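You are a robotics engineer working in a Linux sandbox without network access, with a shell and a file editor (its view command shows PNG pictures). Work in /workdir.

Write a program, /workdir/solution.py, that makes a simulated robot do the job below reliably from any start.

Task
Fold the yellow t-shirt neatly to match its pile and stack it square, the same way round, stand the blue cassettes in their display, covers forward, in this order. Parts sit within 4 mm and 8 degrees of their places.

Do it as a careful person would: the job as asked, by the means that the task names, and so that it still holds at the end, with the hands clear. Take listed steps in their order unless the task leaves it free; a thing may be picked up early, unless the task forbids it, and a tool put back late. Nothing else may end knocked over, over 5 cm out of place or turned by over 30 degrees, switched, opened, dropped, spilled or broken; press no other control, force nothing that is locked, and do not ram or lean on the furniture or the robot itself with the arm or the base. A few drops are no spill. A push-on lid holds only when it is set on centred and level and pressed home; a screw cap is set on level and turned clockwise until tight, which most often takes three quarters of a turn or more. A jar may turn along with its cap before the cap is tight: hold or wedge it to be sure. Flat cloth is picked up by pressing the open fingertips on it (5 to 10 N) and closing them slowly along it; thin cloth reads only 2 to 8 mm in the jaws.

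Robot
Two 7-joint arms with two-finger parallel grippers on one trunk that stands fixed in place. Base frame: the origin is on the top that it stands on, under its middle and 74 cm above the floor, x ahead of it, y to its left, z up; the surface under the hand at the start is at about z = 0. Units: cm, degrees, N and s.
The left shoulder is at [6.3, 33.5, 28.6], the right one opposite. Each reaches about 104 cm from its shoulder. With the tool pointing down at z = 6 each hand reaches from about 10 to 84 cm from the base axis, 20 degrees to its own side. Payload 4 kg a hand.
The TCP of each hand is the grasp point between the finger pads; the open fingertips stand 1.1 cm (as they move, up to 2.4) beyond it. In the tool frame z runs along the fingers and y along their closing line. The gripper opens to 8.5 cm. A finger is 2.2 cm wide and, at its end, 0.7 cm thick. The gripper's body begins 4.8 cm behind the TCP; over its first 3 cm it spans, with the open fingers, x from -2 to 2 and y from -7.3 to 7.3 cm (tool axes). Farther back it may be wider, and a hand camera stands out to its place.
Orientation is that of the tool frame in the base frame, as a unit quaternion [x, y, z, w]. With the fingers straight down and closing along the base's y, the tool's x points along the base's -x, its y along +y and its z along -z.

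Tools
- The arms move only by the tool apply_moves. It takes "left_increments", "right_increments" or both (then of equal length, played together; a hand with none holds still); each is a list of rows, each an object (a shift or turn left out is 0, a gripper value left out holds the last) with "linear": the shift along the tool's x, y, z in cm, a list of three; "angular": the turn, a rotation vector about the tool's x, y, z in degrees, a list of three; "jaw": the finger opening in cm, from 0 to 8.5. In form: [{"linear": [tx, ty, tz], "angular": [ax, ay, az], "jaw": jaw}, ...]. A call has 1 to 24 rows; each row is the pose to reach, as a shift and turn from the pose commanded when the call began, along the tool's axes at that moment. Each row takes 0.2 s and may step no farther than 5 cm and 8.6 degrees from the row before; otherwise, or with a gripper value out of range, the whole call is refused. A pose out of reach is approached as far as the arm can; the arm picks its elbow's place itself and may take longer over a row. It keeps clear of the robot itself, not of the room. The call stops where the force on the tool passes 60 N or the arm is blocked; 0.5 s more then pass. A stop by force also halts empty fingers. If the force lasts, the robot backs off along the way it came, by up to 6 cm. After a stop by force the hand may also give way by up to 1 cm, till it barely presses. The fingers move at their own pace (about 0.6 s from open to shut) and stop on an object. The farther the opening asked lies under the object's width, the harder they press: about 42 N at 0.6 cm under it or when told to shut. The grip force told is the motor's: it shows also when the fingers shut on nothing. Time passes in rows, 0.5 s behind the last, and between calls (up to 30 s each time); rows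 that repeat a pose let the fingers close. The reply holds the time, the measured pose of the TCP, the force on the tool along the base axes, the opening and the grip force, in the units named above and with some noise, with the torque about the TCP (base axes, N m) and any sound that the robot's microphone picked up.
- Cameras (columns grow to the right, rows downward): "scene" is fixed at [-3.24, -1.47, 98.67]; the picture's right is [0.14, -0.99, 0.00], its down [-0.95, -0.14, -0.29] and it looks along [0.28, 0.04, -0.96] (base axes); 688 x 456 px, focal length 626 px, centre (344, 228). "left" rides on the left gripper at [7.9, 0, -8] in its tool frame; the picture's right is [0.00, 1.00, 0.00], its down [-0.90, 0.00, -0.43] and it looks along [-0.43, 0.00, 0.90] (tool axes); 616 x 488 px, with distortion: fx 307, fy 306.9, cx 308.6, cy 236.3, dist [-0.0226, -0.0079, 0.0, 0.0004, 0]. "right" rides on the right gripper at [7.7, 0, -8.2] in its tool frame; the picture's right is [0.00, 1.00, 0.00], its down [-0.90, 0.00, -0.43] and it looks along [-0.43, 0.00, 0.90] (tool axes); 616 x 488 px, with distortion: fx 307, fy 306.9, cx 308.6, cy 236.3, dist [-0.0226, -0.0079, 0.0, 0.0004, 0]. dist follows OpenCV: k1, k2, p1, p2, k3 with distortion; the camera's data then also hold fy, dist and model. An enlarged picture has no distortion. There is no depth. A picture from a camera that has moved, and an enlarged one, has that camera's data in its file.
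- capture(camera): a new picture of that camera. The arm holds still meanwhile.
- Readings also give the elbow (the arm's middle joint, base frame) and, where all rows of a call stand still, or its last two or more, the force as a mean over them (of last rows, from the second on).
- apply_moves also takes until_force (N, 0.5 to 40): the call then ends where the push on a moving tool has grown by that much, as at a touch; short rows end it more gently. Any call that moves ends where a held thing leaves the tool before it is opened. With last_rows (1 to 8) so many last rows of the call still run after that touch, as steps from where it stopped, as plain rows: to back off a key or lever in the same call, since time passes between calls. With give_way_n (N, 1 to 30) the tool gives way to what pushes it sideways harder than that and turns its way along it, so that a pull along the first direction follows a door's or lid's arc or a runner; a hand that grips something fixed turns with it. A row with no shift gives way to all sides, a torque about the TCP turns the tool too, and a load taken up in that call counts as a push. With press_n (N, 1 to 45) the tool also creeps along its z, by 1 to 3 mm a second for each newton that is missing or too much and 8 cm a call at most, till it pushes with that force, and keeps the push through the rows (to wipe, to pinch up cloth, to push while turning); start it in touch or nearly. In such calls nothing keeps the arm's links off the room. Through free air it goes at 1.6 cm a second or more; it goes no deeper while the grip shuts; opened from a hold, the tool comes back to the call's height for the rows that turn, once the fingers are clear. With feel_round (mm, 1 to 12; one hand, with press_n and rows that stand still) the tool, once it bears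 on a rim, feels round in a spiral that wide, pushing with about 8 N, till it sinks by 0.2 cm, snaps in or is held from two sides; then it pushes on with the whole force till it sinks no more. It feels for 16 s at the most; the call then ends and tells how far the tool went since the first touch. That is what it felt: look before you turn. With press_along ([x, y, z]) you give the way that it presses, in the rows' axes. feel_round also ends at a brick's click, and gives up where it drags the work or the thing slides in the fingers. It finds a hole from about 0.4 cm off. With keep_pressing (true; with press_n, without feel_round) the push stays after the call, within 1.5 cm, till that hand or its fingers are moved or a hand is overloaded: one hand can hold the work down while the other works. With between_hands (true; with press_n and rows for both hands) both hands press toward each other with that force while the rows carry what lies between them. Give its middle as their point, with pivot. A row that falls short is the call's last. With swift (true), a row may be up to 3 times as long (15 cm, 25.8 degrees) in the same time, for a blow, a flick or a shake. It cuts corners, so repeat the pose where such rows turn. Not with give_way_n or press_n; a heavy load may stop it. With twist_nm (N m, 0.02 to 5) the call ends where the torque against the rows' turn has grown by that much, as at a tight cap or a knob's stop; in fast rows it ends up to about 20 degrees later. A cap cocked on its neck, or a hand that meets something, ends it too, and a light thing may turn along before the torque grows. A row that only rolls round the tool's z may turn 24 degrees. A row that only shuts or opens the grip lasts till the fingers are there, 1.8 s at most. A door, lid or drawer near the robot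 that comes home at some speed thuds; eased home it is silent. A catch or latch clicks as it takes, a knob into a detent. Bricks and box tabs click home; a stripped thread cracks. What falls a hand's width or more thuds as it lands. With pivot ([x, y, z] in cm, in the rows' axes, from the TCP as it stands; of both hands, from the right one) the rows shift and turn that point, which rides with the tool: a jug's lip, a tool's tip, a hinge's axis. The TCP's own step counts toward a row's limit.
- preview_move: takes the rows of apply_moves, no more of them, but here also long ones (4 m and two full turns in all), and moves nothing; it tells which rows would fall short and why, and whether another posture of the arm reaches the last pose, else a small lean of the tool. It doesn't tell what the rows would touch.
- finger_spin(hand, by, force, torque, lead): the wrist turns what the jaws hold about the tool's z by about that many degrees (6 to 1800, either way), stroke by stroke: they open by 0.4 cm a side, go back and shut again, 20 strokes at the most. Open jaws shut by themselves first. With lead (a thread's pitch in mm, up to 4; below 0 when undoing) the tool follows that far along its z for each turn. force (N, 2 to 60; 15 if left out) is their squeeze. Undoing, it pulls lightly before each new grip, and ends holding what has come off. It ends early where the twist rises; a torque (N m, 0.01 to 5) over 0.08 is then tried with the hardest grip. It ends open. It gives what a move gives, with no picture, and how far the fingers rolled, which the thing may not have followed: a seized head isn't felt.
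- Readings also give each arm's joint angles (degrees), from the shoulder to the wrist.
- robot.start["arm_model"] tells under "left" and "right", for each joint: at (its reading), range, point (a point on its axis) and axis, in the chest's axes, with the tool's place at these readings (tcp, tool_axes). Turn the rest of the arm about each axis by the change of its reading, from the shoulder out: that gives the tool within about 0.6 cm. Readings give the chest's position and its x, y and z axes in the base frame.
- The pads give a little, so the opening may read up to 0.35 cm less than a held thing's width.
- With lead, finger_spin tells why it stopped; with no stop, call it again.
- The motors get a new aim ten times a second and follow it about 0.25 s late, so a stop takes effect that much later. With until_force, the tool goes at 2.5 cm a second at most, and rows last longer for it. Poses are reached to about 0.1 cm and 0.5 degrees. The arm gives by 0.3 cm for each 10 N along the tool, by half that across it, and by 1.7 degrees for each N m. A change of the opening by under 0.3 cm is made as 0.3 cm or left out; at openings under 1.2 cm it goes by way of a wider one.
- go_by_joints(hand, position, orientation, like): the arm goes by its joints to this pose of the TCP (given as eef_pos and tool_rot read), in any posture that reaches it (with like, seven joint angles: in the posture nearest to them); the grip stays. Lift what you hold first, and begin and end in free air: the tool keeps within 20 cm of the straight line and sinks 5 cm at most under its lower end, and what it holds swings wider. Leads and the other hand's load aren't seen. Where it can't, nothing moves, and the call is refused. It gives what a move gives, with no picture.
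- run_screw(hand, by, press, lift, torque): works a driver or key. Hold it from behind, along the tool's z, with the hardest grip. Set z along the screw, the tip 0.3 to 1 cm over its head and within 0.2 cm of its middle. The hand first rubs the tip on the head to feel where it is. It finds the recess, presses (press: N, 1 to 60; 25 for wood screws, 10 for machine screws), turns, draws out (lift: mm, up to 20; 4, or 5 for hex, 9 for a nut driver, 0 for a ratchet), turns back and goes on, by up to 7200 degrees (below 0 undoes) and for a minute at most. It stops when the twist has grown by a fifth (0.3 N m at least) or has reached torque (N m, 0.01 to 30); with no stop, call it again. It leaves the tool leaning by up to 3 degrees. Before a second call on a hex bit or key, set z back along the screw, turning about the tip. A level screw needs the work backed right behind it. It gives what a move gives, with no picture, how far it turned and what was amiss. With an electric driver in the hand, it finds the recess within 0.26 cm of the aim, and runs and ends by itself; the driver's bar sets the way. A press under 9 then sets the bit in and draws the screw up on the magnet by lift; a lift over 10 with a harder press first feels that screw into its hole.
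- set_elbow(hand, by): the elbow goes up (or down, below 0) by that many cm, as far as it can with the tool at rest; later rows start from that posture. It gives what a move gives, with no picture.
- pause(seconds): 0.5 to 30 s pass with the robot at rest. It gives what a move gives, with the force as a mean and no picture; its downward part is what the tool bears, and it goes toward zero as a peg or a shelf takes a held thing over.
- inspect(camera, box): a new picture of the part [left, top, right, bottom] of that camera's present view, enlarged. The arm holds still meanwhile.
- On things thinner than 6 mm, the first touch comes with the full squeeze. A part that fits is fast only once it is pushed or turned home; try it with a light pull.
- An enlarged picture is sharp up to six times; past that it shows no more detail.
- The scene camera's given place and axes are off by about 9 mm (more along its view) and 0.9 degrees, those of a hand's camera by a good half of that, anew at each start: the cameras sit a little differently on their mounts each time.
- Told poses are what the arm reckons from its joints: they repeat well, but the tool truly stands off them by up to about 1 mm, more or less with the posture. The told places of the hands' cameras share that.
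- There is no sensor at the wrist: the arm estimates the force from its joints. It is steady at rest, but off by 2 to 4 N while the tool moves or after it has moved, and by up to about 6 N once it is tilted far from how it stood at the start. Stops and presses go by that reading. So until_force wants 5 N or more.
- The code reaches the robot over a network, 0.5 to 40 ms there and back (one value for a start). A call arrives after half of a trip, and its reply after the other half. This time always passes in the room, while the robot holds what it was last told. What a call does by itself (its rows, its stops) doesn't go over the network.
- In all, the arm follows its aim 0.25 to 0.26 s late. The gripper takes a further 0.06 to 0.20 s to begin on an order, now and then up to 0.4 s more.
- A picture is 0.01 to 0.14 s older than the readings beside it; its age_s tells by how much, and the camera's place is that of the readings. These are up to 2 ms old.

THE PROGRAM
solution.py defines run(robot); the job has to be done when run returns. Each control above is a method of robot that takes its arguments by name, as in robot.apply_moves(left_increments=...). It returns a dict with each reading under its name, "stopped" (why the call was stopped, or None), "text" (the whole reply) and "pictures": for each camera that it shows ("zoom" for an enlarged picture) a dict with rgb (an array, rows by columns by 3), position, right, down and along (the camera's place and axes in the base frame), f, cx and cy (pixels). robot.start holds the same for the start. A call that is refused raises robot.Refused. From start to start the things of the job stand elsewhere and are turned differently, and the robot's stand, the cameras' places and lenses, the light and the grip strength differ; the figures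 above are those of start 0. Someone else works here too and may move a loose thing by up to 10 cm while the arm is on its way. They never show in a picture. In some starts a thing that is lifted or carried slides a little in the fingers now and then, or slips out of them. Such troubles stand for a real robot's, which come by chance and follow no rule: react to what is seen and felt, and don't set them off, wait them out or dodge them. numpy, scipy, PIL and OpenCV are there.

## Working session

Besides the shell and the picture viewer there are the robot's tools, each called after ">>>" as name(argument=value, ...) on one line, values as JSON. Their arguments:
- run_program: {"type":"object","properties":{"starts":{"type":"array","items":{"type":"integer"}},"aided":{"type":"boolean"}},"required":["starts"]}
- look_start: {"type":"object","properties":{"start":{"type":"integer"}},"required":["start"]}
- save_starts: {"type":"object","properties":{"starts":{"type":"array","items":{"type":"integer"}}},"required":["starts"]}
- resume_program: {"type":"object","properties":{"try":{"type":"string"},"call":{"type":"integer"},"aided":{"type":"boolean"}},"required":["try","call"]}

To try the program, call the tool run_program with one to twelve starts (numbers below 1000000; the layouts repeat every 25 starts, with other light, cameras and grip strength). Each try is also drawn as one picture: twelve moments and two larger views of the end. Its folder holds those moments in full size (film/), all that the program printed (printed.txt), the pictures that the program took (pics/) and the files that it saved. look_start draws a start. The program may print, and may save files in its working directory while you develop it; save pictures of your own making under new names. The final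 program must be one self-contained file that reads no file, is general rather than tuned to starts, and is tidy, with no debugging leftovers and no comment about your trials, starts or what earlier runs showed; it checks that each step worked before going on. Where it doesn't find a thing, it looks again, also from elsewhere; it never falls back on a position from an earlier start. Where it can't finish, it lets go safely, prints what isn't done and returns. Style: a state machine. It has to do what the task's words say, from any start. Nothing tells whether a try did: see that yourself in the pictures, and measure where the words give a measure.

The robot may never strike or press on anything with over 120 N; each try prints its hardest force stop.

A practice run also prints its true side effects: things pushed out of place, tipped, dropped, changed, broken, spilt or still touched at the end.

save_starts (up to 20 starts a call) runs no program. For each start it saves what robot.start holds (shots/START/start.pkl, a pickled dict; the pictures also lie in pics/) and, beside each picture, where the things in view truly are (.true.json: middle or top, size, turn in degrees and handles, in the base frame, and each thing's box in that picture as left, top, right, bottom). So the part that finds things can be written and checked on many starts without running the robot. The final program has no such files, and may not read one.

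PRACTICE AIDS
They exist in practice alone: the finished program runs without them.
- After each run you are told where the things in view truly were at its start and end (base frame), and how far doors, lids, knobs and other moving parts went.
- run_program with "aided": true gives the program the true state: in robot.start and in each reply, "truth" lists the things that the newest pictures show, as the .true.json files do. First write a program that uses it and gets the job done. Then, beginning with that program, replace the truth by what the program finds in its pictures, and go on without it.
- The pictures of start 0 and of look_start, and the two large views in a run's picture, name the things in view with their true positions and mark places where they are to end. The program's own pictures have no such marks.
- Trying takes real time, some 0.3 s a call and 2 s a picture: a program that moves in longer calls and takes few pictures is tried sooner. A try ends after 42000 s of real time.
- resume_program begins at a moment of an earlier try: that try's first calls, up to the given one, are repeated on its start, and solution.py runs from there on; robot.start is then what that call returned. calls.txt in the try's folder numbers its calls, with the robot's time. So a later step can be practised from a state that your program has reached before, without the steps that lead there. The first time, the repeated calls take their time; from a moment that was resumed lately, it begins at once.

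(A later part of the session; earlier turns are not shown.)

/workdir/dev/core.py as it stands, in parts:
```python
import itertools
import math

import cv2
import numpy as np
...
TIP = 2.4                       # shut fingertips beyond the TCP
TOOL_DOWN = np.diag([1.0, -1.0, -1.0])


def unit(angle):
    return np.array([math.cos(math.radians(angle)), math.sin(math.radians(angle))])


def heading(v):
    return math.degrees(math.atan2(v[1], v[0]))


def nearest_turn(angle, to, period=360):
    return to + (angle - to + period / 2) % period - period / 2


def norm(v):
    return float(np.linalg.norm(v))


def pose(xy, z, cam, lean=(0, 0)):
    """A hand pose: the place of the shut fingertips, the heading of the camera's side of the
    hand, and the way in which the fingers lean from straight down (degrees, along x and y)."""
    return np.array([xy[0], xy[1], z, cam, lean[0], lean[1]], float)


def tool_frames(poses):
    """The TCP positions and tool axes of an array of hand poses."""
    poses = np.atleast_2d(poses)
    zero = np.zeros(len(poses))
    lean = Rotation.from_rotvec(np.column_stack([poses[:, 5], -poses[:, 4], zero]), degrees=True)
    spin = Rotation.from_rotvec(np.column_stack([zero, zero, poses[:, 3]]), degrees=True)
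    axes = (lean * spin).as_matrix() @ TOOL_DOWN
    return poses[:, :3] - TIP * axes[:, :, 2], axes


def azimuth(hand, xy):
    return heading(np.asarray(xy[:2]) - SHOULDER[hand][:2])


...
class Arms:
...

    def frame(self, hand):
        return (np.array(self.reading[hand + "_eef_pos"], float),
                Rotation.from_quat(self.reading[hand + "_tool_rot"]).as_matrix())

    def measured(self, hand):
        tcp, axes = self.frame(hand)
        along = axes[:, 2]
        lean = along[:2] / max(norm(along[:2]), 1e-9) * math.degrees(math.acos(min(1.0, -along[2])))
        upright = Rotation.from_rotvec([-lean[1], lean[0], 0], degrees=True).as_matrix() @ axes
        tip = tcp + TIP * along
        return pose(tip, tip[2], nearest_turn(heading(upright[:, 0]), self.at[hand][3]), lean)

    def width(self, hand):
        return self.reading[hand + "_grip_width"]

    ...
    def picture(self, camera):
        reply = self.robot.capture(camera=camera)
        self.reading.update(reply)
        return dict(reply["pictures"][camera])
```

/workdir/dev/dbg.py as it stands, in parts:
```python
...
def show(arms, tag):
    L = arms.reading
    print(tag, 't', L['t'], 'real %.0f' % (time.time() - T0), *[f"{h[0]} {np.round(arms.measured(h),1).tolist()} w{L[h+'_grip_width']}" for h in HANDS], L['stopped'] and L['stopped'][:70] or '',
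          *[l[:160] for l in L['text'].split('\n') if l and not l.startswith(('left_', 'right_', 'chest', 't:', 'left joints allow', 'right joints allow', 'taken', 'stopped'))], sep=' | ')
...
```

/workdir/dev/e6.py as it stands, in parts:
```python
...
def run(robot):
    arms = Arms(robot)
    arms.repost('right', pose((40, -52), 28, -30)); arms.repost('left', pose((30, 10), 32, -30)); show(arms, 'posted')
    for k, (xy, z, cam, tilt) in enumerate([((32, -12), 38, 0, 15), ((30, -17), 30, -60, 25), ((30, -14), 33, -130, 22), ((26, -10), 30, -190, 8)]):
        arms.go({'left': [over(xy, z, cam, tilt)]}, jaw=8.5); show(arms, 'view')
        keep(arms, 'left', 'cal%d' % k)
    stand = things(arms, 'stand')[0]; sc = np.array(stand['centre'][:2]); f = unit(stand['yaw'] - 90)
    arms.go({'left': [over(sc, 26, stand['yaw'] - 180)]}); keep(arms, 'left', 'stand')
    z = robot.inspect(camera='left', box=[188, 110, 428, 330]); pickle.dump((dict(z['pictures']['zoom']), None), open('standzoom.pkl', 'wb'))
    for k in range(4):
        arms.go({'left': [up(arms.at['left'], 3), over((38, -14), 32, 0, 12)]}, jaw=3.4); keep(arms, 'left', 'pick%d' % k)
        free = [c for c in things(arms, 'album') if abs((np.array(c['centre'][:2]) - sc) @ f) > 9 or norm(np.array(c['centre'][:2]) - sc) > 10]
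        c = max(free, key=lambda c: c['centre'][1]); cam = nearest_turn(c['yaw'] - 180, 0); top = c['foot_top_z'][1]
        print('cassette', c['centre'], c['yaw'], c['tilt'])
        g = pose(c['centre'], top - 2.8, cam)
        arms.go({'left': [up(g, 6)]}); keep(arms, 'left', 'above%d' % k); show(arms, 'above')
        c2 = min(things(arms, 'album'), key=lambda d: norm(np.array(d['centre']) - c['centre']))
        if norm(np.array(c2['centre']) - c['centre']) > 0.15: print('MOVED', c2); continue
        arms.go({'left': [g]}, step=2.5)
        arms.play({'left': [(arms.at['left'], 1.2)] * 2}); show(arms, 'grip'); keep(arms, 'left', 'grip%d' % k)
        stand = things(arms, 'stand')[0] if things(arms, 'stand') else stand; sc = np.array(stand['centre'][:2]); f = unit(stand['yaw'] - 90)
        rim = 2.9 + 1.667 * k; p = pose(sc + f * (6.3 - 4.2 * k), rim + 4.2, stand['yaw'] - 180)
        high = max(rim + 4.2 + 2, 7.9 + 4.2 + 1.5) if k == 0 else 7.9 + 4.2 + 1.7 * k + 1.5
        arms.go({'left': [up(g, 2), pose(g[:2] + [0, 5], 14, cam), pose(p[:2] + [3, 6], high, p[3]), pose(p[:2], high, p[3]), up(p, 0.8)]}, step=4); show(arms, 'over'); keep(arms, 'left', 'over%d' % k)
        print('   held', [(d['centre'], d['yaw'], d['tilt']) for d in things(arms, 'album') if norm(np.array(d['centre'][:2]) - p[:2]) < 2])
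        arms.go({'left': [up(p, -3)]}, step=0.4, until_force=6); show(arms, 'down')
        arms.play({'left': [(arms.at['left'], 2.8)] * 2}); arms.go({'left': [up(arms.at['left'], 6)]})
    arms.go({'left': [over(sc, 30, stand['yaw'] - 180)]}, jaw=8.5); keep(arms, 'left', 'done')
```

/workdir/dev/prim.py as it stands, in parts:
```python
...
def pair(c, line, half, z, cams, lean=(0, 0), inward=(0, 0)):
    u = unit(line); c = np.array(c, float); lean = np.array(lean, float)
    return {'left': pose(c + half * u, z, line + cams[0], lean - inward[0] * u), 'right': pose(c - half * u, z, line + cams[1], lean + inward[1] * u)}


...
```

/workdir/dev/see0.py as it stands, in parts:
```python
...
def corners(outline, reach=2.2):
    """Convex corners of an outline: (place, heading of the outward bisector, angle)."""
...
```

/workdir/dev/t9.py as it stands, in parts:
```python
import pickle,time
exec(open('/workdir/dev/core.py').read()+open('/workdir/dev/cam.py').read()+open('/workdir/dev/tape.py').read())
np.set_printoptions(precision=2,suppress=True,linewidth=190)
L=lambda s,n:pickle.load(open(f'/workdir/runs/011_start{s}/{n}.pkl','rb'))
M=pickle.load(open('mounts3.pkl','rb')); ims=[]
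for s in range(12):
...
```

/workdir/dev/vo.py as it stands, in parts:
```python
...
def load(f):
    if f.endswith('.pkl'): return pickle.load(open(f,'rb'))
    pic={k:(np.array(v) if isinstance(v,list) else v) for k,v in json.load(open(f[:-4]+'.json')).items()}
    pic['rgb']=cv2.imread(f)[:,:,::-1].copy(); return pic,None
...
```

```bash
cd /workdir/dev; cp cam.py cam_old.py; cat > cam.py <<'E'


# ---------------------------------------------------------------- pictures

TABLE_TINT = (-0.2, 0.08)       # log red / green and log green / blue of the table under white light
FINGER_SLOPE = 0.03             # the fingers fill a hand's picture below this slope from its axis


class Picture:
    """A hand camera's picture, undistorted and white-balanced; `mount` corrects the camera's told place."""

    def __init__(self, data, mount):
        self.lens = np.array([[data["f"], 0, data["cx"]], [0, data.get("fy", data["f"]), data["cy"]], [0, 0, 1.0]])
        self.rgb = cv2.undistort(np.ascontiguousarray(data["rgb"]), self.lens, np.array(data.get("dist", [0] * 5), float))
        self.told = np.eye(4)
        self.told[:3] = np.column_stack([data["right"], data["down"], data["along"], data["position"]])
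        self.place = self.told @ mount
        self.grey = cv2.cvtColor(self.rgb, cv2.COLOR_RGB2GRAY).astype(np.float32)
        self.shade = np.log(cv2.GaussianBlur(self.grey, (0, 0), 0.7) + 20)
        red, green, blue = cv2.split(np.log(cv2.GaussianBlur(self.rgb, (0, 0), 0.8).astype(np.float32) + 8))
        self.red, self.warm = red - green, green - blue
        table = (self.red < -0.03) & (self.warm > 0.03) & (green > 4.2)
        if table.mean() > 0.01:
            self.red += TABLE_TINT[0] - np.median(self.red[table])
            self.warm += TABLE_TINT[1] - np.median(self.warm[table])
        self.clear = np.zeros(self.grey.shape, np.uint8)
        self.clear[8:int(data["cy"] + FINGER_SLOPE * data["f"]), 12:-12] = 1

    def matrix(self, thing, place=None):
        return self.lens @ (np.linalg.inv(self.place if place is None else place) @ thing)[:3]

    def pixels(self, thing, points, place=None):
        """Where points given in the frame `thing` show."""
        matrix = self.matrix(thing, place)
        seen = np.asarray(points, float) @ matrix[:, :3].T + matrix[:, 3]
        return seen[..., :2] / np.maximum(seen[..., 2:], 1e-2)

    def values(self, image, thing, points):
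        return cv2.remap(image, self.pixels(thing, points)[None].astype(np.float32), None, cv2.INTER_LINEAR)[0]

    def covered(self, thing, corners):
        """The mask of the convex body with these corners."""
        hull = cv2.convexHull(np.clip(self.pixels(thing, corners), -3000, 3000).round().astype(np.int32))
        return cv2.fillConvexPoly(np.zeros_like(self.clear), hull, 1)

    def on_level(self, pixel, z):
        """The point at which a pixel's ray comes to the height z."""
        ray = self.place[:3, :3] @ np.linalg.solve(self.lens, [*pixel, 1])
        return self.place[:3, 3] + ray * (z - self.place[2, 3]) / ray[2]

    def view(self, image, plane, half, cell):
        """The image laid on the x-y plane of a frame: rows go along x, columns along y."""
        rows, columns = 2 * np.round(np.divide(half, cell)).astype(int) + 1
        cells = np.array([[0, cell, -cell * (rows // 2)], [cell, 0, -cell * (columns // 2)], [0, 0, 0], [0, 0, 1]])
        return cv2.warpPerspective(image, self.matrix(plane) @ cells, (int(columns), int(rows)),
                                   flags=cv2.INTER_LINEAR | cv2.WARP_INVERSE_MAP)


Line = namedtuple("Line", "x y z half axis sign")       # a level edge; it gets brighter along sign * axis


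def rectangle(x, y, z, half_x, half_y, sign):
    """The lines of a level rectangle that is brighter (1) or darker (-1) than what lies round it."""
    return ([Line(x + side * half_x, y, z, half_y * 0.85, 0, -side * sign) for side in (-1, 1)]
            + [Line(x, y + side * half_y, z, half_x * 0.85, 1, -side * sign) for side in (-1, 1)])


def search(picture, lines, guesses, half, cell=0.15, keep=1):
    """Slides a pattern of lines up to `half` along the x and y of each guessed frame.
    Returns the `keep` best (score, frame) for each guess, the best of all first."""
    margin = np.array([max(abs(line[k]) + line.half * (line.axis != k) for line in lines) for k in (0, 1)]) + 2 * cell
    inner = np.round(np.divide(half, cell)).astype(int)
    found = []
    for guess in guesses:
        slopes, score = {}, 0
        for z in {line.z for line in lines}:
            view, clear = (picture.view(image, guess @ frame([0, 0, z]), half + margin, cell)
                           for image in (picture.shade, picture.clear))
            slope = [cv2.Sobel(view, -1, axis, 1 - axis) * clear for axis in (0, 1)]
            slopes[z] = slope / np.sqrt(slope[0] ** 2 + slope[1] ** 2 + 0.3)
        for line in lines:
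            count = 2 * int(line.half / cell) + 1
            mean = cv2.blur(slopes[line.z][line.axis], (1, count) if line.axis else (count, 1))
            row, column = np.array(mean.shape) // 2 - inner + np.round(np.divide(line[:2], cell)).astype(int)
            score = score + np.clip(line.sign * mean[row:, column:][:2 * inner[0] + 1, :2 * inner[1] + 1], -0.2, 1)
        for _ in range(keep):
            peak = np.unravel_index(score.argmax(), score.shape)
            found.append((float(score[peak]) / len(lines), guess @ frame([*(peak - inner) * cell, 0])))
            cv2.circle(score, (int(peak[1]), int(peak[0])), int(1.5 / cell), -9, -1)
    return sorted(found, key=lambda pair: -pair[0])


def edge_samples(lines):
    """Points along the lines, each with its line's direction and the way across it to the brighter side."""
    return np.array([(line[:3] + s * np.eye(3)[1 - line.axis], np.eye(3)[1 - line.axis], line.sign * np.eye(3)[line.axis])
                     for line in lines for s in np.linspace(-line.half, line.half, 6 + int(1.5 * line.half))])


def edges_near(picture, thing, samples, reach):
    """For each sample, the picture's edge within `reach` pixels: its place, its normal, whether there is one."""
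    points, along, across = samples.transpose(1, 0, 2)
    at = picture.pixels(thing, points)
    normal = (picture.pixels(thing, points + 0.1 * along) - at)[:, ::-1] * [1, -1]
    normal *= np.sign((normal * (picture.pixels(thing, points + 0.1 * across) - at)).sum(1, keepdims=True))
    normal /= np.linalg.norm(normal, axis=1, keepdims=True) + 1e-9
    steps = np.arange(-reach - 1, reach + 1.1, 0.5)
    grid = at[:, None] + steps[:, None] * normal[:, None]
    profile = np.mean([cv2.remap(picture.grey, (grid + side * normal[:, None, ::-1] * [1, -1]).astype(np.float32), None,
                                 cv2.INTER_LINEAR) for side in (-1, 0, 1)], axis=0)
    slope = profile[:, 3:] - profile[:, :-3]
    peak = slope[:, 1:-1].argmax(axis=1) + 1
    before, top, after = (slope[np.arange(len(at)), peak + k] for k in (-1, 0, 1))
    there = (top > 0.05 * (profile.mean(axis=1) + 20)) & (top >= before) & (top >= after)
    offset = steps[peak] + 0.75 + 0.25 * (before - after) / np.minimum(before - 2 * top + after, -1e-6)
    return at + offset[:, None] * normal, normal, there & (picture.values(picture.clear, thing, points) > 0)


def fit_edges(views, thing, slack, mount_slack=np.zeros(6), reaches=(4, 3, 2, 2)):
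    """Moves a thing, by about `slack` along and about its own axes, till its edges lie on those of the pictures.
    A view is a picture, the samples of the edges, and where the thing seems to be in it.
    Returns the thing's frame, the camera's mount, and the share of the samples in sight that met an edge."""
    pictures, samples, seeming = zip(*views)
    slack = np.concatenate([slack, mount_slack])
    free = np.flatnonzero(slack)
    mount = np.linalg.inv(pictures[0].told) @ pictures[0].place
    values = np.zeros(len(free))

    def solution(values):
        change = np.zeros(12)
        change[free] = values * slack[free]
        return thing @ shifted(change[:6]), mount @ shifted(change[6:])

    def misses(values):
        moved, mounted = solution(values)
        return np.concatenate([((p.pixels(moved, s[there, 0], p.told @ mounted) - at[there]) * normal[there]).sum(1)
                               for p, s, (at, normal, there) in zip(pictures, samples, edges)] + [0.3 * values])

    for reach in reaches:
        edges = [edges_near(*view, reach) for view in zip(pictures, seeming, samples)]
        values = least_squares(misses, values, loss="soft_l1" if reach == reaches[0] else "cauchy",
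                               f_scale=0.5, max_nfev=15).x
        moved, mounted = solution(values)
        seeming = [p.place @ np.linalg.inv(p.told @ mounted) @ moved for p in pictures]
    in_sight = sum(p.values(p.clear, where, s[:, 0]).sum() for p, where, s in zip(pictures, seeming, samples))
    return moved, mounted, (abs(misses(values)[:-len(free)]) < 0.9).sum() / max(in_sight, 12)


def fit(picture, samples, thing, slack, reaches=(4, 3, 2, 2)):
    """The same in one picture: the thing's frame and the share met."""
    return fit_edges([(picture, samples, thing)], thing, slack, reaches=reaches)[::2]
E
python3 - <<'E'
s=open('core.py').read()
s=s.replace("import math\n","import math\nfrom collections import namedtuple\n")
s=s.replace('''def pose(xy, z''','''def frame(place, yaw=0.0, pitch=0.0, roll=0.0):
    """A 4 x 4 pose: turned about z, then about its own y, then about its own x."""
    matrix = np.eye(4)
    matrix[:3, :3] = Rotation.from_euler("ZYX", [yaw, pitch, roll], degrees=True).as_matrix()
    matrix[:3, 3] = place
    return matrix


def shifted(change):
    """The 4 x 4 pose of a shift and a rotation vector."""
    matrix = np.eye(4)
    matrix[:3, :3] = Rotation.from_rotvec(change[3:], degrees=True).as_matrix()
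    matrix[:3, 3] = change[:3]
    return matrix


def difference(a, b):
    """The shift and the rotation vector that lead from frame a to frame b, in a's axes."""
    matrix = np.linalg.inv(a) @ b
    return np.concatenate([matrix[:3, 3], Rotation.from_matrix(matrix[:3, :3]).as_rotvec(degrees=True)])


def pose(xy, z''')
s=s.replace('''def azimuth(''','''def hand_frame(hand_pose):
    """A hand pose as a frame at the fingertips: x toward the camera's side, z up the fingers."""
    matrix = frame(hand_pose[:3])
    matrix[:3, :3] = tool_frames(hand_pose)[1][0] @ TOOL_DOWN
    return matrix


def frame_pose(matrix, cam):
    """The hand pose of such a frame, with the heading nearest to `cam`."""
    along = -matrix[:3, 2]
    lean = along[:2] / max(norm(along[:2]), 1e-9) * math.degrees(math.acos(np.clip(-along[2], -1, 1)))
    upright = Rotation.from_rotvec([-lean[1], lean[0], 0], degrees=True).as_matrix() @ matrix[:3, :3]
    return pose(matrix[:2, 3], matrix[2, 3], nearest_turn(heading(upright[:, 0]), cam), lean)


def up(hand_pose, by):
    return hand_pose + [0, 0, by, 0, 0, 0]


def back(hand_pose, by):
    """The pose drawn back along the fingers."""
    return frame_pose(hand_frame(hand_pose) @ frame([0, 0, by]), hand_pose[3])


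def sight(point, distance, cam, slant=0):
    """The hand pose whose camera has the point in the middle of its free view, looking down with that slant."""
    hand_pose = pose((0, 0), 0, cam, (FREE_VIEW + slant) * unit(cam))
    line = np.append(math.sin(math.radians(slant)) * unit(cam), -math.cos(math.radians(slant)))
    hand_pose[:3] = point - distance * line - hand_frame(hand_pose)[:3, :3] @ CAMERA
    return hand_pose


def azimuth(''')
s=s.replace("TOOL_DOWN = np.diag([1.0, -1.0, -1.0])\n",'''TOOL_DOWN = np.diag([1.0, -1.0, -1.0])
CAMERA = np.array([7.9, 0, 10.4])       # the left hand's camera in the frame of the fingertips
FREE_VIEW = 8                   # the middle of its view above the fingers lies so many degrees behind their line
''')
a=s.index("    def frame(self, hand):"); b=s.index("    def width(self")
s=s[:a]+'''    def measured(self, hand):
        matrix = frame(self.reading[hand + "_eef_pos"])
        matrix[:3, :3] = Rotation.from_quat(self.reading[hand + "_tool_rot"]).as_matrix() @ TOOL_DOWN
        return frame_pose(matrix @ frame([0, 0, -TIP]), self.at[hand][3])

'''+s[b:]
open('core.py','w').write(s)
E
cat > tape.py <<'E'


# ---------------------------------------------------------------- the stand and the cassettes
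# The stand's frame lies on the table under its middle, with x toward its front. A cassette's frame
# lies in its middle, with y toward its cover and z toward its spine.

BOARD_TOP = 0.9
POCKETS = [(6.3 - 4.2 * k, 3.05 + 1.61 * k) for k in range(4)]      # x of the middle, z of the rim
POCKET_HALF, POCKET_DEPTH = (0.98, 5.59), 1.55
STAND_CORNERS = [(x + dx, y, top) for x, z in POCKETS for dx in (-2.1, 2.1) for y in (-6.4, 6.4) for top in (BOARD_TOP, z)]
CASSETTE_HALF = np.array([5.45, 0.85, 3.5])
CASSETTE_CORNERS = np.array(list(itertools.product((-1, 1), repeat=3))) * CASSETTE_HALF
LABEL_HALF = (5.14, 0.69)
LABEL_LINES = rectangle(0, 0, 3.5, *LABEL_HALF, 1)
STRIPE_LINES = [Line(0, 0.40, 3.5, 4.6, 1, -1), Line(0, 0.57, 3.5, 4.6, 1, 1)]
FAR_SPINE, NEAR_SPINE = edge_samples(LABEL_LINES), edge_samples(LABEL_LINES[:3] + STRIPE_LINES)
TURNED = frame([0, 0, 0], 180)


def seat(pocket):
    """The frame of a cassette that stands in a pocket, in the stand's frame."""
    x, rim = POCKETS[pocket]
    return frame([x, 0, rim - POCKET_DEPTH + CASSETTE_HALF[2]], -90)


def stand_lines(filled):
    """The rims of the empty pockets and the labels in the filled ones."""
    return [line for k, (x, rim) in enumerate(POCKETS) for line in (
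        rectangle(x, 0, seat(k)[2, 3] + CASSETTE_HALF[2], *LABEL_HALF[::-1], 1) if k in filled
        else rectangle(x, 0, rim, *POCKET_HALF, -1))]


def find_stand(picture, filled, heights=(0,)):
    """The stand's frame as it seems in one picture, or None."""
    brown = (abs(picture.red - 0.22) < 0.12) & (abs(picture.warm - 0.1) < 0.15) & (picture.shade > 3.7)
    brown = cv2.morphologyEx(brown.astype(np.uint8), cv2.MORPH_OPEN, np.ones((3, 3), np.uint8)) & picture.clear
    count, parts, sizes, _ = cv2.connectedComponentsWithStats(cv2.dilate(brown, np.ones((25, 25), np.uint8)))
    if count < 2:
        return None
    brown &= parts == 1 + sizes[1:, cv2.CC_STAT_AREA].argmax()
    x, y, _ = picture.on_level(np.argwhere(brown).mean(axis=0)[::-1], 5.0)
    lines = stand_lines(filled)
    found = search(picture, lines, [frame([x, y, z], yaw) for yaw in range(-48, 49, 4) for z in heights], (7, 6), keep=3)
    _, stand = max(found[:30], key=lambda pair: pair[0] - 1.5 * (
        brown > picture.covered(pair[1], STAND_CORNERS)).sum() / brown.sum())
    stand, met = fit(picture, edge_samples(lines), stand, [1, 1, 1, 1, 1, 2] if len(heights) > 1 else [1, 1, 0.1, 0, 0, 2])
    return stand if met > 0.5 else None


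def facing(picture, cassette):
    """The cassette's frame, turned if need be so that the label's blue stripe lies on the side of y."""
    along = np.linspace(-4.8, 4.8, 30)
    sides = [np.median(picture.values(picture.warm, cassette, [(x, y, 3.5) for x in along])) for y in (-0.5, 0.5)]
    return cassette if sides[1] <= sides[0] else cassette @ TURNED


def find_spines(picture, known=()):
    """The frames of the cassettes that stand upright on the board or the table, apart from the known ones."""
    x, y, _ = picture.on_level((picture.lens[0, 2], picture.lens[1, 2] / 2), 7.5)
    guesses = [frame([x, y, floor + CASSETTE_HALF[2]], yaw) for yaw in range(-90, 90, 4) for floor in (BOARD_TOP, 0)]
    found = []
    for score, guess in search(picture, LABEL_LINES, guesses, (26, 26), 0.18, keep=5):
        if score > 0.45 and all((abs(difference(other, guess)[:2]) > [8, 1.5]).any() for other in [*known, *found]):
            cassette, met = fit(picture, FAR_SPINE, guess, [1, 1, 0.3, 0, 0, 2])
            if met > 0.6:
                found.append(facing(picture, cassette))
    return found


def held_spine(picture, guess):
    """The frame of the cassette between the fingers, which may have slid or turned there; or None."""
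    clear = picture.clear.copy()
    picture.clear |= picture.covered(guess, CASSETTE_CORNERS * [1.3, 1.1, 1])
    guesses = [guess @ frame([0, 0, z], 0, pitch) for z in np.arange(-1.8, 0.7, 0.2) for pitch in range(-18, 19, 3)]
    fits = [fit(picture, NEAR_SPINE, cassette @ turn, [1, 0.3, 1, 0, 5, 0.3], (6, 4, 3, 2))
            for _, cassette in search(picture, LABEL_LINES, guesses, (1.8, 0.3), 0.1)[:4] for turn in (np.eye(4), TURNED)]
    picture.clear = clear
    cassette, met = max(fits, key=lambda pair: pair[1])
    return (cassette, met) if met > 0.1 else None
E
cat > t6.py <<'E'
import pickle,time
exec(open('/workdir/dev/core.py').read()+open('/workdir/dev/cam.py').read()+open('/workdir/dev/tape.py').read())
np.set_printoptions(precision=2,suppress=True,linewidth=170)
L=lambda s,n:pickle.load(open(f'/workdir/runs/011_start{s}/{n}.pkl','rb'))
M3=pickle.load(open('mounts3.pkl','rb')); MM={}
def TF(t): return frame(t['centre'],t['yaw']-180)
for s in range(12):
    names=['cal0','cal1','cal2','cal3','stand']
    P=[Picture(L(s,n)[0],np.eye(4)) for n in names]
    for p in P: p.clear[8:400,12:-12]=1
    st=[t for t in L(s,'stand')[1] if 'stand' in t['name']][0]
    t=time.time(); G=[find_stand(p,[],(-1.5,0,1.5)) for p in P]
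    S=edge_samples(stand_lines([])); V=[(p,S,g) for p,g in zip(P,G) if g is not None]
    lev=frame([*V[0][2][:2,3],0],heading(V[0][2][:2,0]))
    th,m,met=fit_edges(V,lev,[2,2,0,0,0,3],[1,1,1,1,1,1]); MM[s]=m
    print(s,len(V),th[:2,3]-st['centre'][:2],'%.2f'%(heading(th[:2,0])-st['yaw']+90),difference(np.eye(4),m)-M3[s],'%.2f'%met,'%.1f'%(time.time()-t))
    for n in ('pick0','pick2'):
        pic,tr=L(s,n); p=Picture(pic,m); t=time.time(); F=find_spines(p); cs=[c for c in tr if 'album' in c['name'] and c['foot_top_z'][0]<1]
        D=np.array([min((difference(TF(c),f) for c in cs),key=lambda d:norm(d[:3])) for f in F])
        print('    spines',len(F),'of',len(cs),abs(D).max(0) if len(F) else '','%.1f'%(time.time()-t))
pickle.dump(MM,open('mounts2.pkl','wb'))
E
python3 t6.py
```

```text
0 5 [-0.04  0.03] -0.67 [ 0.11  0.13 -0.48  0.09 -0.14  0.2 ] 0.95 1.3
    spines 4 of 4 [0.05 0.07 0.16 0.   0.   0.84] 0.4
    spines 5 of 2 [10.81  5.09  5.99  0.    0.   93.57] 0.3
1 5 [0.01 0.08] 0.05 [-0.   -0.01 -0.05 -0.02  0.01  0.02] 0.96 1.4
    spines 4 of 4 [0.06 0.05 0.04 0.   0.   0.08] 0.5
    spines 3 of 2 [ 3.79  5.33  0.13  0.    0.   90.97] 0.4
2 5 [-0.05  0.03] 0.12 [-0.02 -0.01 -0.06 -0.01  0.05  0.07] 0.97 1.3
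    spines 4 of 4 [0.07 0.04 0.01 0.   0.   0.25] 0.5
    spines 3 of 2 [ 4.14  5.21  0.54  0.    0.   89.23] 0.4
3 5 [-0.11  0.06] -0.60 [ 0.07  0.16 -0.66  0.12 -0.07  0.26] 0.94 1.3
    spines 4 of 4 [0.13 0.03 0.59 0.   0.   0.84] 0.4
    spines 3 of 2 [ 4.46  5.08  0.39  0.    0.   88.21] 0.3
4 5 [-0.09 -0.11] -0.21 [ 0.03 -0.08 -0.32 -0.26 -0.01 -0.14] 0.94 1.3
    spines 5 of 4 [ 5.38  0.5   6.65  0.    0.   90.32] 0.4
    spines 3 of 2 [ 4.01  5.28  0.11  0.    0.   88.92] 0.4
5 5 [-0.04  0.06] -0.06 [ 0.07 -0.01 -0.04 -0.04 -0.13  0.13] 0.96 1.3
    spines 4 of 4 [0.08 0.06 0.14 0.   0.   0.16] 0.4
    spines 3 of 2 [ 4.17  5.28  0.09  0.    0.   88.82] 0.4
6 5 [-0.07 -0.12] 0.11 [-0.03 -0.05 -0.08 -0.08  0.07 -0.05] 0.95 1.3
    spines 4 of 4 [0.05 0.03 0.19 0.   0.   0.09] 0.4
    spines 3 of 3 [0.03 0.02 0.14 0.   0.   0.57] 0.2
7 5 [-0.09 -0.02] -0.24 [-0.02  0.02 -0.04  0.02  0.02  0.12] 0.95 1.3
    spines 4 of 4 [0.08 0.11 0.58 0.   0.   0.51] 0.4
    spines 3 of 2 [ 4.36  4.61  0.64  0.    0.   91.06] 0.4
8 5 [-0.12 -0.03] -0.03 [-0.01 -0.09 -0.02 -0.17  0.02 -0.09] 0.96 1.3
    spines 4 of 4 [0.08 0.04 0.49 0.   0.   0.05] 0.4
    spines 3 of 2 [ 4.42  5.24  0.23  0.    0.   88.95] 0.2
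9 5 [ 0.07 -0.06] 0.00 [ 0.02  0.03  0.16  0.11 -0.06  0.12] 0.96 1.3
    spines 5 of 4 [ 5.95  1.85  1.1   0.    0.   90.06] 0.3
    spines 3 of 2 [ 4.16  5.4   0.3   0.    0.   88.95] 0.3
10 5 [-0.03  0.03] -0.09 [-0.04  0.07 -0.05  0.1   0.07  0.12] 0.96 1.3
    spines 4 of 4 [0.03 0.03 0.09 0.   0.   0.24] 0.5
    spines 3 of 2 [ 4.14  5.1   0.91  0.    0.   88.95] 0.4
11 5 [0.01 0.  ] 0.30 [ 0.01 -0.02 -0.08 -0.06  0.   -0.01] 0.96 1.3
    spines 4 of 4 [0.05 0.1  0.16 0.   0.   0.4 ] 0.4
    spines 4 of 2 [11.09  5.25  0.7   0.    0.   90.74] 0.4
```

```bash
cd /workdir/dev; cat > t10.py <<'E'
import pickle,time
exec(open('/workdir/dev/core.py').read()+open('/workdir/dev/cam.py').read()+open('/workdir/dev/tape.py').read())
np.set_printoptions(precision=2,suppress=True,linewidth=170)
L=lambda s,n:pickle.load(open(f'/workdir/runs/011_start{s}/{n}.pkl','rb'))
MM=pickle.load(open('mounts2.pkl','rb'))
c,s_=0.9026,0.4305
E=np.eye(4); E[:3,:3]=np.array([[0,1,0],[-c,0,-s_],[-s_,0,c]]).T
E[:3,:3]=TOOL_DOWN@E[:3,:3]; E[:3,3]=CAMERA
for s in range(12):
  for k in range(4):
    pic,tr=L(s,'over%d'%k); p=Picture(pic,MM[s]); H=p.told@np.linalg.inv(E); t=time.time()
    r=held_spine(p,H@frame([0,0,-0.7])); cs=min([c for c in tr if 'album' in c['name']],key=lambda c:norm(c['centre']-H[:3,3]))
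    if r is None: print(s,k,None); continue
    st=[t for t in tr if 'stand' in t['name']][0]; S0=frame([*st['centre'][:2],0],st['yaw']-90)
    p.clear[p.covered(r[0],CASSETTE_CORNERS*1.05)>0]=0
    for j in range(k): p.clear[p.covered(S0@seat(j),CASSETTE_CORNERS*1.05)>0]=0
    S,met=fit(p,edge_samples(stand_lines([])),S0,[.5,.5,.1,0,0,1],(5,4,3,2))
    print(s,k,difference(H,r[0]),'%.2f'%r[1],'true',r[0][:3,3]-cs['centre'],cs['tilt'],'stand',difference(S0,S)[[0,1,2,5]],'%.2f'%met,'%.1f'%(time.time()-t))
E
python3 t10.py
```

```text
0 0 [ 0.01 -0.13 -0.65  0.   -0.63 -0.25] 1.00 true [-0.14 -0.02  0.12] 0 stand [-0.1   0.06 -0.02 -0.62] 1.00 0.2
0 1 [-0.   -0.11 -0.94 -0.   -0.88 -0.17] 1.00 true [-0.11 -0.08  0.13] 0 stand [-0.08  0.02  0.11 -0.7 ] 1.00 0.2
0 2 [ 0.14 -0.13 -0.58 -0.   -0.82 -0.21] 1.00 true [-0.18  0.02  0.18] 1 stand [-0.12  0.09 -0.26 -0.64] 1.00 0.2
0 3 [ 0.07 -0.11 -1.21 -0.   -0.4  -0.17] 1.00 true [-0.14 -0.05  0.13] 1 stand [ 0.    0.05  0.   -0.02] 0.08 0.2
1 0 [ 0.46  0.02 -0.64  0.   -0.57 -0.03] 1.00 true [0.02 0.01 0.1 ] 0 stand [-0.02  0.1   0.    0.07] 1.00 0.2
1 1 [ 0.33  0.02 -0.75  0.   -0.7  -0.08] 1.00 true [0.06 0.03 0.11] 0 stand [-0.02  0.06 -0.01  0.06] 1.00 0.2
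1 2 [ 0.29  0.   -0.78 -0.   -0.31 -0.08] 1.00 true [0.03 0.04 0.12] 0 stand [-0.07  0.1  -0.15  0.03] 1.00 0.2
1 3 [ 0.16  0.02 -0.71 -0.   -0.4  -0.05] 1.00 true [0.   0.02 0.1 ] 0 stand [0.   0.16 0.   1.2 ] 0.33 0.2
2 0 [ 0.26  0.01 -0.66  0.   -0.37  0.07] 1.00 true [0.08 0.03 0.13] 0 stand [-0.02  0.02  0.03 -0.01] 1.00 0.2
2 1 [ 0.26  0.01 -1.36 -0.   -0.2  -0.06] 1.00 true [ 0.06 -0.04  0.12] 0 stand [-0.01  0.03  0.06  0.12] 1.00 0.2
2 2 [ 0.28  0.01 -0.69  0.   -0.25  0.02] 1.00 true [ 0.05 -0.02  0.1 ] 1 stand [-0.02  0.02 -0.05 -0.02] 1.00 0.2
2 3 [ 0.2   0.01 -0.77 -0.   -0.39 -0.04] 1.00 true [0.05 0.01 0.13] 0 stand [-0.  0.  0. -0.] 0.00 0.2
3 0 [ 0.31 -0.09 -0.76 -0.   -1.03 -0.32] 1.00 true [-0.08  0.06  0.09] 1 stand [-0.13  0.11  0.06 -0.43] 1.00 0.2
3 1 [ 0.26 -0.09 -0.62  0.   -0.78 -0.39] 0.98 true [-0.12  0.01  0.12] 0 stand [-0.17  0.16 -0.07 -0.76] 1.00 0.2
3 2 [ 0.16 -0.07 -0.73 -0.   -0.38 -0.36] 1.00 true [-0.12  0.01  0.12] 0 stand [-0.18  0.09 -0.03 -0.56] 1.00 0.2
3 3 [ 0.19 -0.06 -0.89  0.01 -0.38 -0.52] 1.00 true [-0.09  0.09  0.09] 0 stand [ 0.  0.  0. -0.] 0.00 0.1
4 0 [ 0.4  -0.03 -0.77 -0.   -0.39 -0.14] 1.00 true [-0.12 -0.22  0.09] 0 stand [-0.16 -0.17 -0.   -0.11] 1.00 0.2
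4 1 [ 0.35 -0.06 -0.65 -0.   -0.2   0.18] 1.00 true [-0.11 -0.2   0.1 ] 1 stand [-0.14 -0.14  0.02 -0.2 ] 1.00 0.2
4 2 [ 0.36 -0.03 -0.63  0.   -0.01  0.03] 1.00 true [-0.11 -0.17  0.12] 0 stand [-0.14 -0.12 -0.05 -0.18] 1.10 0.2
4 3 [ 0.36 -0.03 -1.23  0.   -0.21  0.12] 1.00 true [-0.14 -0.24  0.1 ] 0 stand [ 0.  0.  0. -0.] 0.00 0.2
5 0 [ 0.29 -0.04 -0.78  0.   -0.52 -0.2 ] 1.00 true [-0.04 -0.07  0.13] 0 stand [-0.03  0.11  0.04 -0.04] 1.00 0.2
5 1 [ 0.28 -0.03 -0.74  0.   -0.53  0.01] 1.00 true [-0.01 -0.03  0.1 ] 0 stand [-0.05  0.06  0.02  0.07] 1.00 0.2
5 2 [ 0.33 -0.01 -0.67 -0.   -0.62 -0.17] 1.00 true [-0.04 -0.09  0.16] 1 stand [-0.09  0.11 -0.21 -0.14] 1.00 0.2
5 3 [ 0.33 -0.01 -0.68 -0.01 -0.49 -0.2 ] 1.00 true [-0.01 -0.08  0.16] 0 stand [0. 0. 0. 0.] 0.00 0.2
6 0 [ 0.34  0.06 -0.62  0.   -0.62  0.14] 1.00 true [ 0.07 -0.16  0.17] 1 stand [-0.06 -0.19  0.03  0.18] 1.00 0.2
6 1 [-1.88 -0.24 -3.2   0.25 -2.81  4.7 ] 0.58 true [-3.05  3.39  6.52] 0 stand [ 0.  0.  0. -0.] 0.00 0.2
6 2 [ 0.2   0.05 -0.52  0.01  0.02  0.33] 1.00 true [ 0.   -0.16  0.18] 0 stand [-0.09 -0.02 -0.12 -0.06] 0.96 0.2
6 3 [ 0.36  0.06 -0.8   0.01 -0.12  0.31] 1.00 true [-0.04 -0.23  0.19] 0 stand [-0.  0.  0. -0.] 0.00 0.2
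7 0 [ 0.22  0.01 -0.74  0.   -0.73 -0.31] 1.00 true [ 0.04 -0.09  0.11] 0 stand [-0.06  0.03  0.04 -0.33] 1.00 0.2
7 1 [ 0.27  0.03 -0.67  0.   -0.62  0.05] 1.00 true [ 0.01 -0.16  0.12] 0 stand [-0.06  0.01 -0.01 -0.21] 1.00 0.2
7 2 [ 0.31  0.03 -0.83  0.   -0.46  0.01] 1.00 true [ 0.05 -0.08  0.15] 0 stand [-0.13  0.11 -0.3  -0.1 ] 1.00 0.2
7 3 [ -2.05   0.1   -2.75 -23.76  -0.18 177.69] 0.44 true [8.06 0.19 6.68] 0 stand [0. 0. 0. 0.] 0.00 0.2
8 0 [ 0.32 -0.01 -0.78 -0.   -0.33 -0.1 ] 1.00 true [-0.06 -0.05  0.08] 1 stand [-0.14 -0.08 -0.02 -0.05] 1.00 0.2
8 1 [ 0.22  0.01 -0.77 -0.   -0.2  -0.05] 1.00 true [-0.09 -0.09  0.04] 0 stand [-0.15  0.03 -0.02  0.06] 1.00 0.2
8 2 [ 0.37  0.   -0.78 -0.   -0.11  0.12] 1.00 true [-0.09 -0.13  0.05] 0 stand [-0.16  0.03 -0.12 -0.05] 1.00 0.2
8 3 [ 0.22  0.   -0.76  0.   -0.22  0.14] 1.00 true [-0.08 -0.07  0.05] 0 stand [ 0. -0.  0. -0.] 0.00 0.2
9 0 [ 0.27  0.06 -0.68 -0.   -0.66 -0.19] 1.00 true [ 0.03 -0.06  0.19] 0 stand [ 0.07  0.02  0.07 -0.12] 0.94 0.2
9 1 [ 0.3   0.04 -0.86  0.   -0.66 -0.16] 1.00 true [ 0.01 -0.06  0.19] 0 stand [ 0.04 -0.02  0.05 -0.08] 1.00 0.2
9 2 [ 0.33  0.06 -0.58  0.   -0.84 -0.19] 1.00 true [ 0.03 -0.07  0.1 ] 1 stand [ 0.02 -0.02 -0.11 -0.16] 1.00 0.2
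9 3 [ 0.3   0.05 -0.6   0.   -0.68 -0.17] 1.00 true [ 0.11 -0.03  0.12] 1 stand [ 0. -0.  0.  0.] 0.00 0.2
10 0 [-0.07  0.06 -0.53 -0.   -0.55 -0.06] 1.00 true [ 0.06 -0.01  0.06] 0 stand [-0.01  0.05  0.04 -0.26] 1.00 0.2
10 1 [-0.14  0.03 -0.57  0.   -0.5  -0.06] 1.00 true [ 0.08 -0.03  0.12] 0 stand [-0.01  0.05 -0.02 -0.1 ] 1.00 0.2
10 2 [ 0.26  0.02 -0.54 -0.    0.75  0.13] 1.00 true [-0.03 -0.21  0.12] 1 stand [-0.07  0.12 -0.11 -0.02] 1.00 0.2
10 3 [-0.12  0.07 -0.47  0.   -0.32  0.04] 1.00 true [ 0.1  -0.03  0.15] 1 stand [0. 0. 0. 0.] 0.00 0.2
11 0 [ 0.4   0.   -0.65 -0.   -0.63  0.22] 1.00 true [ 0.   -0.04  0.18] 0 stand [-0.03  0.01  0.07  0.38] 1.00 0.2
11 1 [ 0.4   0.01 -0.7  -0.   -0.6   0.21] 1.00 true [-0.02 -0.13  0.21] 0 stand [-0.02 -0.03  0.07  0.36] 1.00 0.2
11 2 [ 0.28 -0.   -0.95  0.   -0.72  0.06] 1.00 true [-0.04 -0.06  0.2 ] 1 stand [-0.07  0.07 -0.21  0.34] 1.00 0.2
11 3 [ 0.39  0.   -0.73 -0.   -0.32  0.24] 1.00 true [ 0.03 -0.12  0.13] 0 stand [ 0.  0.  0. -0.] 0.00 0.2
```

```bash
cd /workdir/dev; cat > t11.py <<'E'
exec(open('t10.py').read().split('for s in range')[0])
D=[]
for s in range(12):
  for k in range(4):
    if (s,k) in ((6,1),(7,3)): continue
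    pic,tr=L(s,'over%d'%k); p=Picture(pic,MM[s]); H=p.told@np.linalg.inv(E)
    r=held_spine(p,H@frame([0,0,-0.7]))[0]; cs=min([c for c in tr if 'album' in c['name']],key=lambda c:norm(c['centre']-H[:3,3]))
    p.clear|=p.covered(r,CASSETTE_CORNERS*[1.3,1.1,1]); D.append((p,H,r,cs))
for lx,sc in ((5.14,1),(5.14,1.015),(5.2,1.015),(5.2,1.025),(5.25,1.03),(5.14,.985)):
    S=edge_samples(rectangle(0,0,3.5,lx,.69*sc,1)[:3]+[Line(0,.4*sc,3.5,4.6,1,-1),Line(0,.57*sc,3.5,4.6,1,1)]); o=[]
    for p,H,r,cs in D:
        f=fit(p,S,r,[1,.3,1,0,5,.3],(4,3,2))[0]; d=difference(f,frame(cs['centre'],cs['yaw']-180)); o.append(-d)
    print(lx,sc,np.mean(o,0),np.std(o,0))
E
python3 t11.py
```

```text
5.14 1 [ 0.07 -0.03  0.13 -0.06 -0.46 -0.04] [0.08 0.08 0.04 0.17 0.38 0.24]
5.14 1.015 [-0.03 -0.03  0.03 -0.06  0.24 -0.05] [0.08 0.08 0.04 0.17 0.38 0.23]
5.2 1.015 [-0.04 -0.03  0.02 -0.06 -0.31 -0.04] [0.08 0.08 0.04 0.17 0.38 0.24]
5.2 1.025 [-0.1  -0.03 -0.05 -0.06  0.15 -0.04] [0.08 0.08 0.04 0.17 0.38 0.23]
5.25 1.03 [-0.15 -0.03 -0.09 -0.06 -0.1  -0.04] [0.07 0.08 0.04 0.17 0.32 0.23]
5.14 0.985 [ 0.16 -0.02  0.22 -0.06 -1.16 -0.03] [0.08 0.07 0.04 0.17 0.4  0.25]
```

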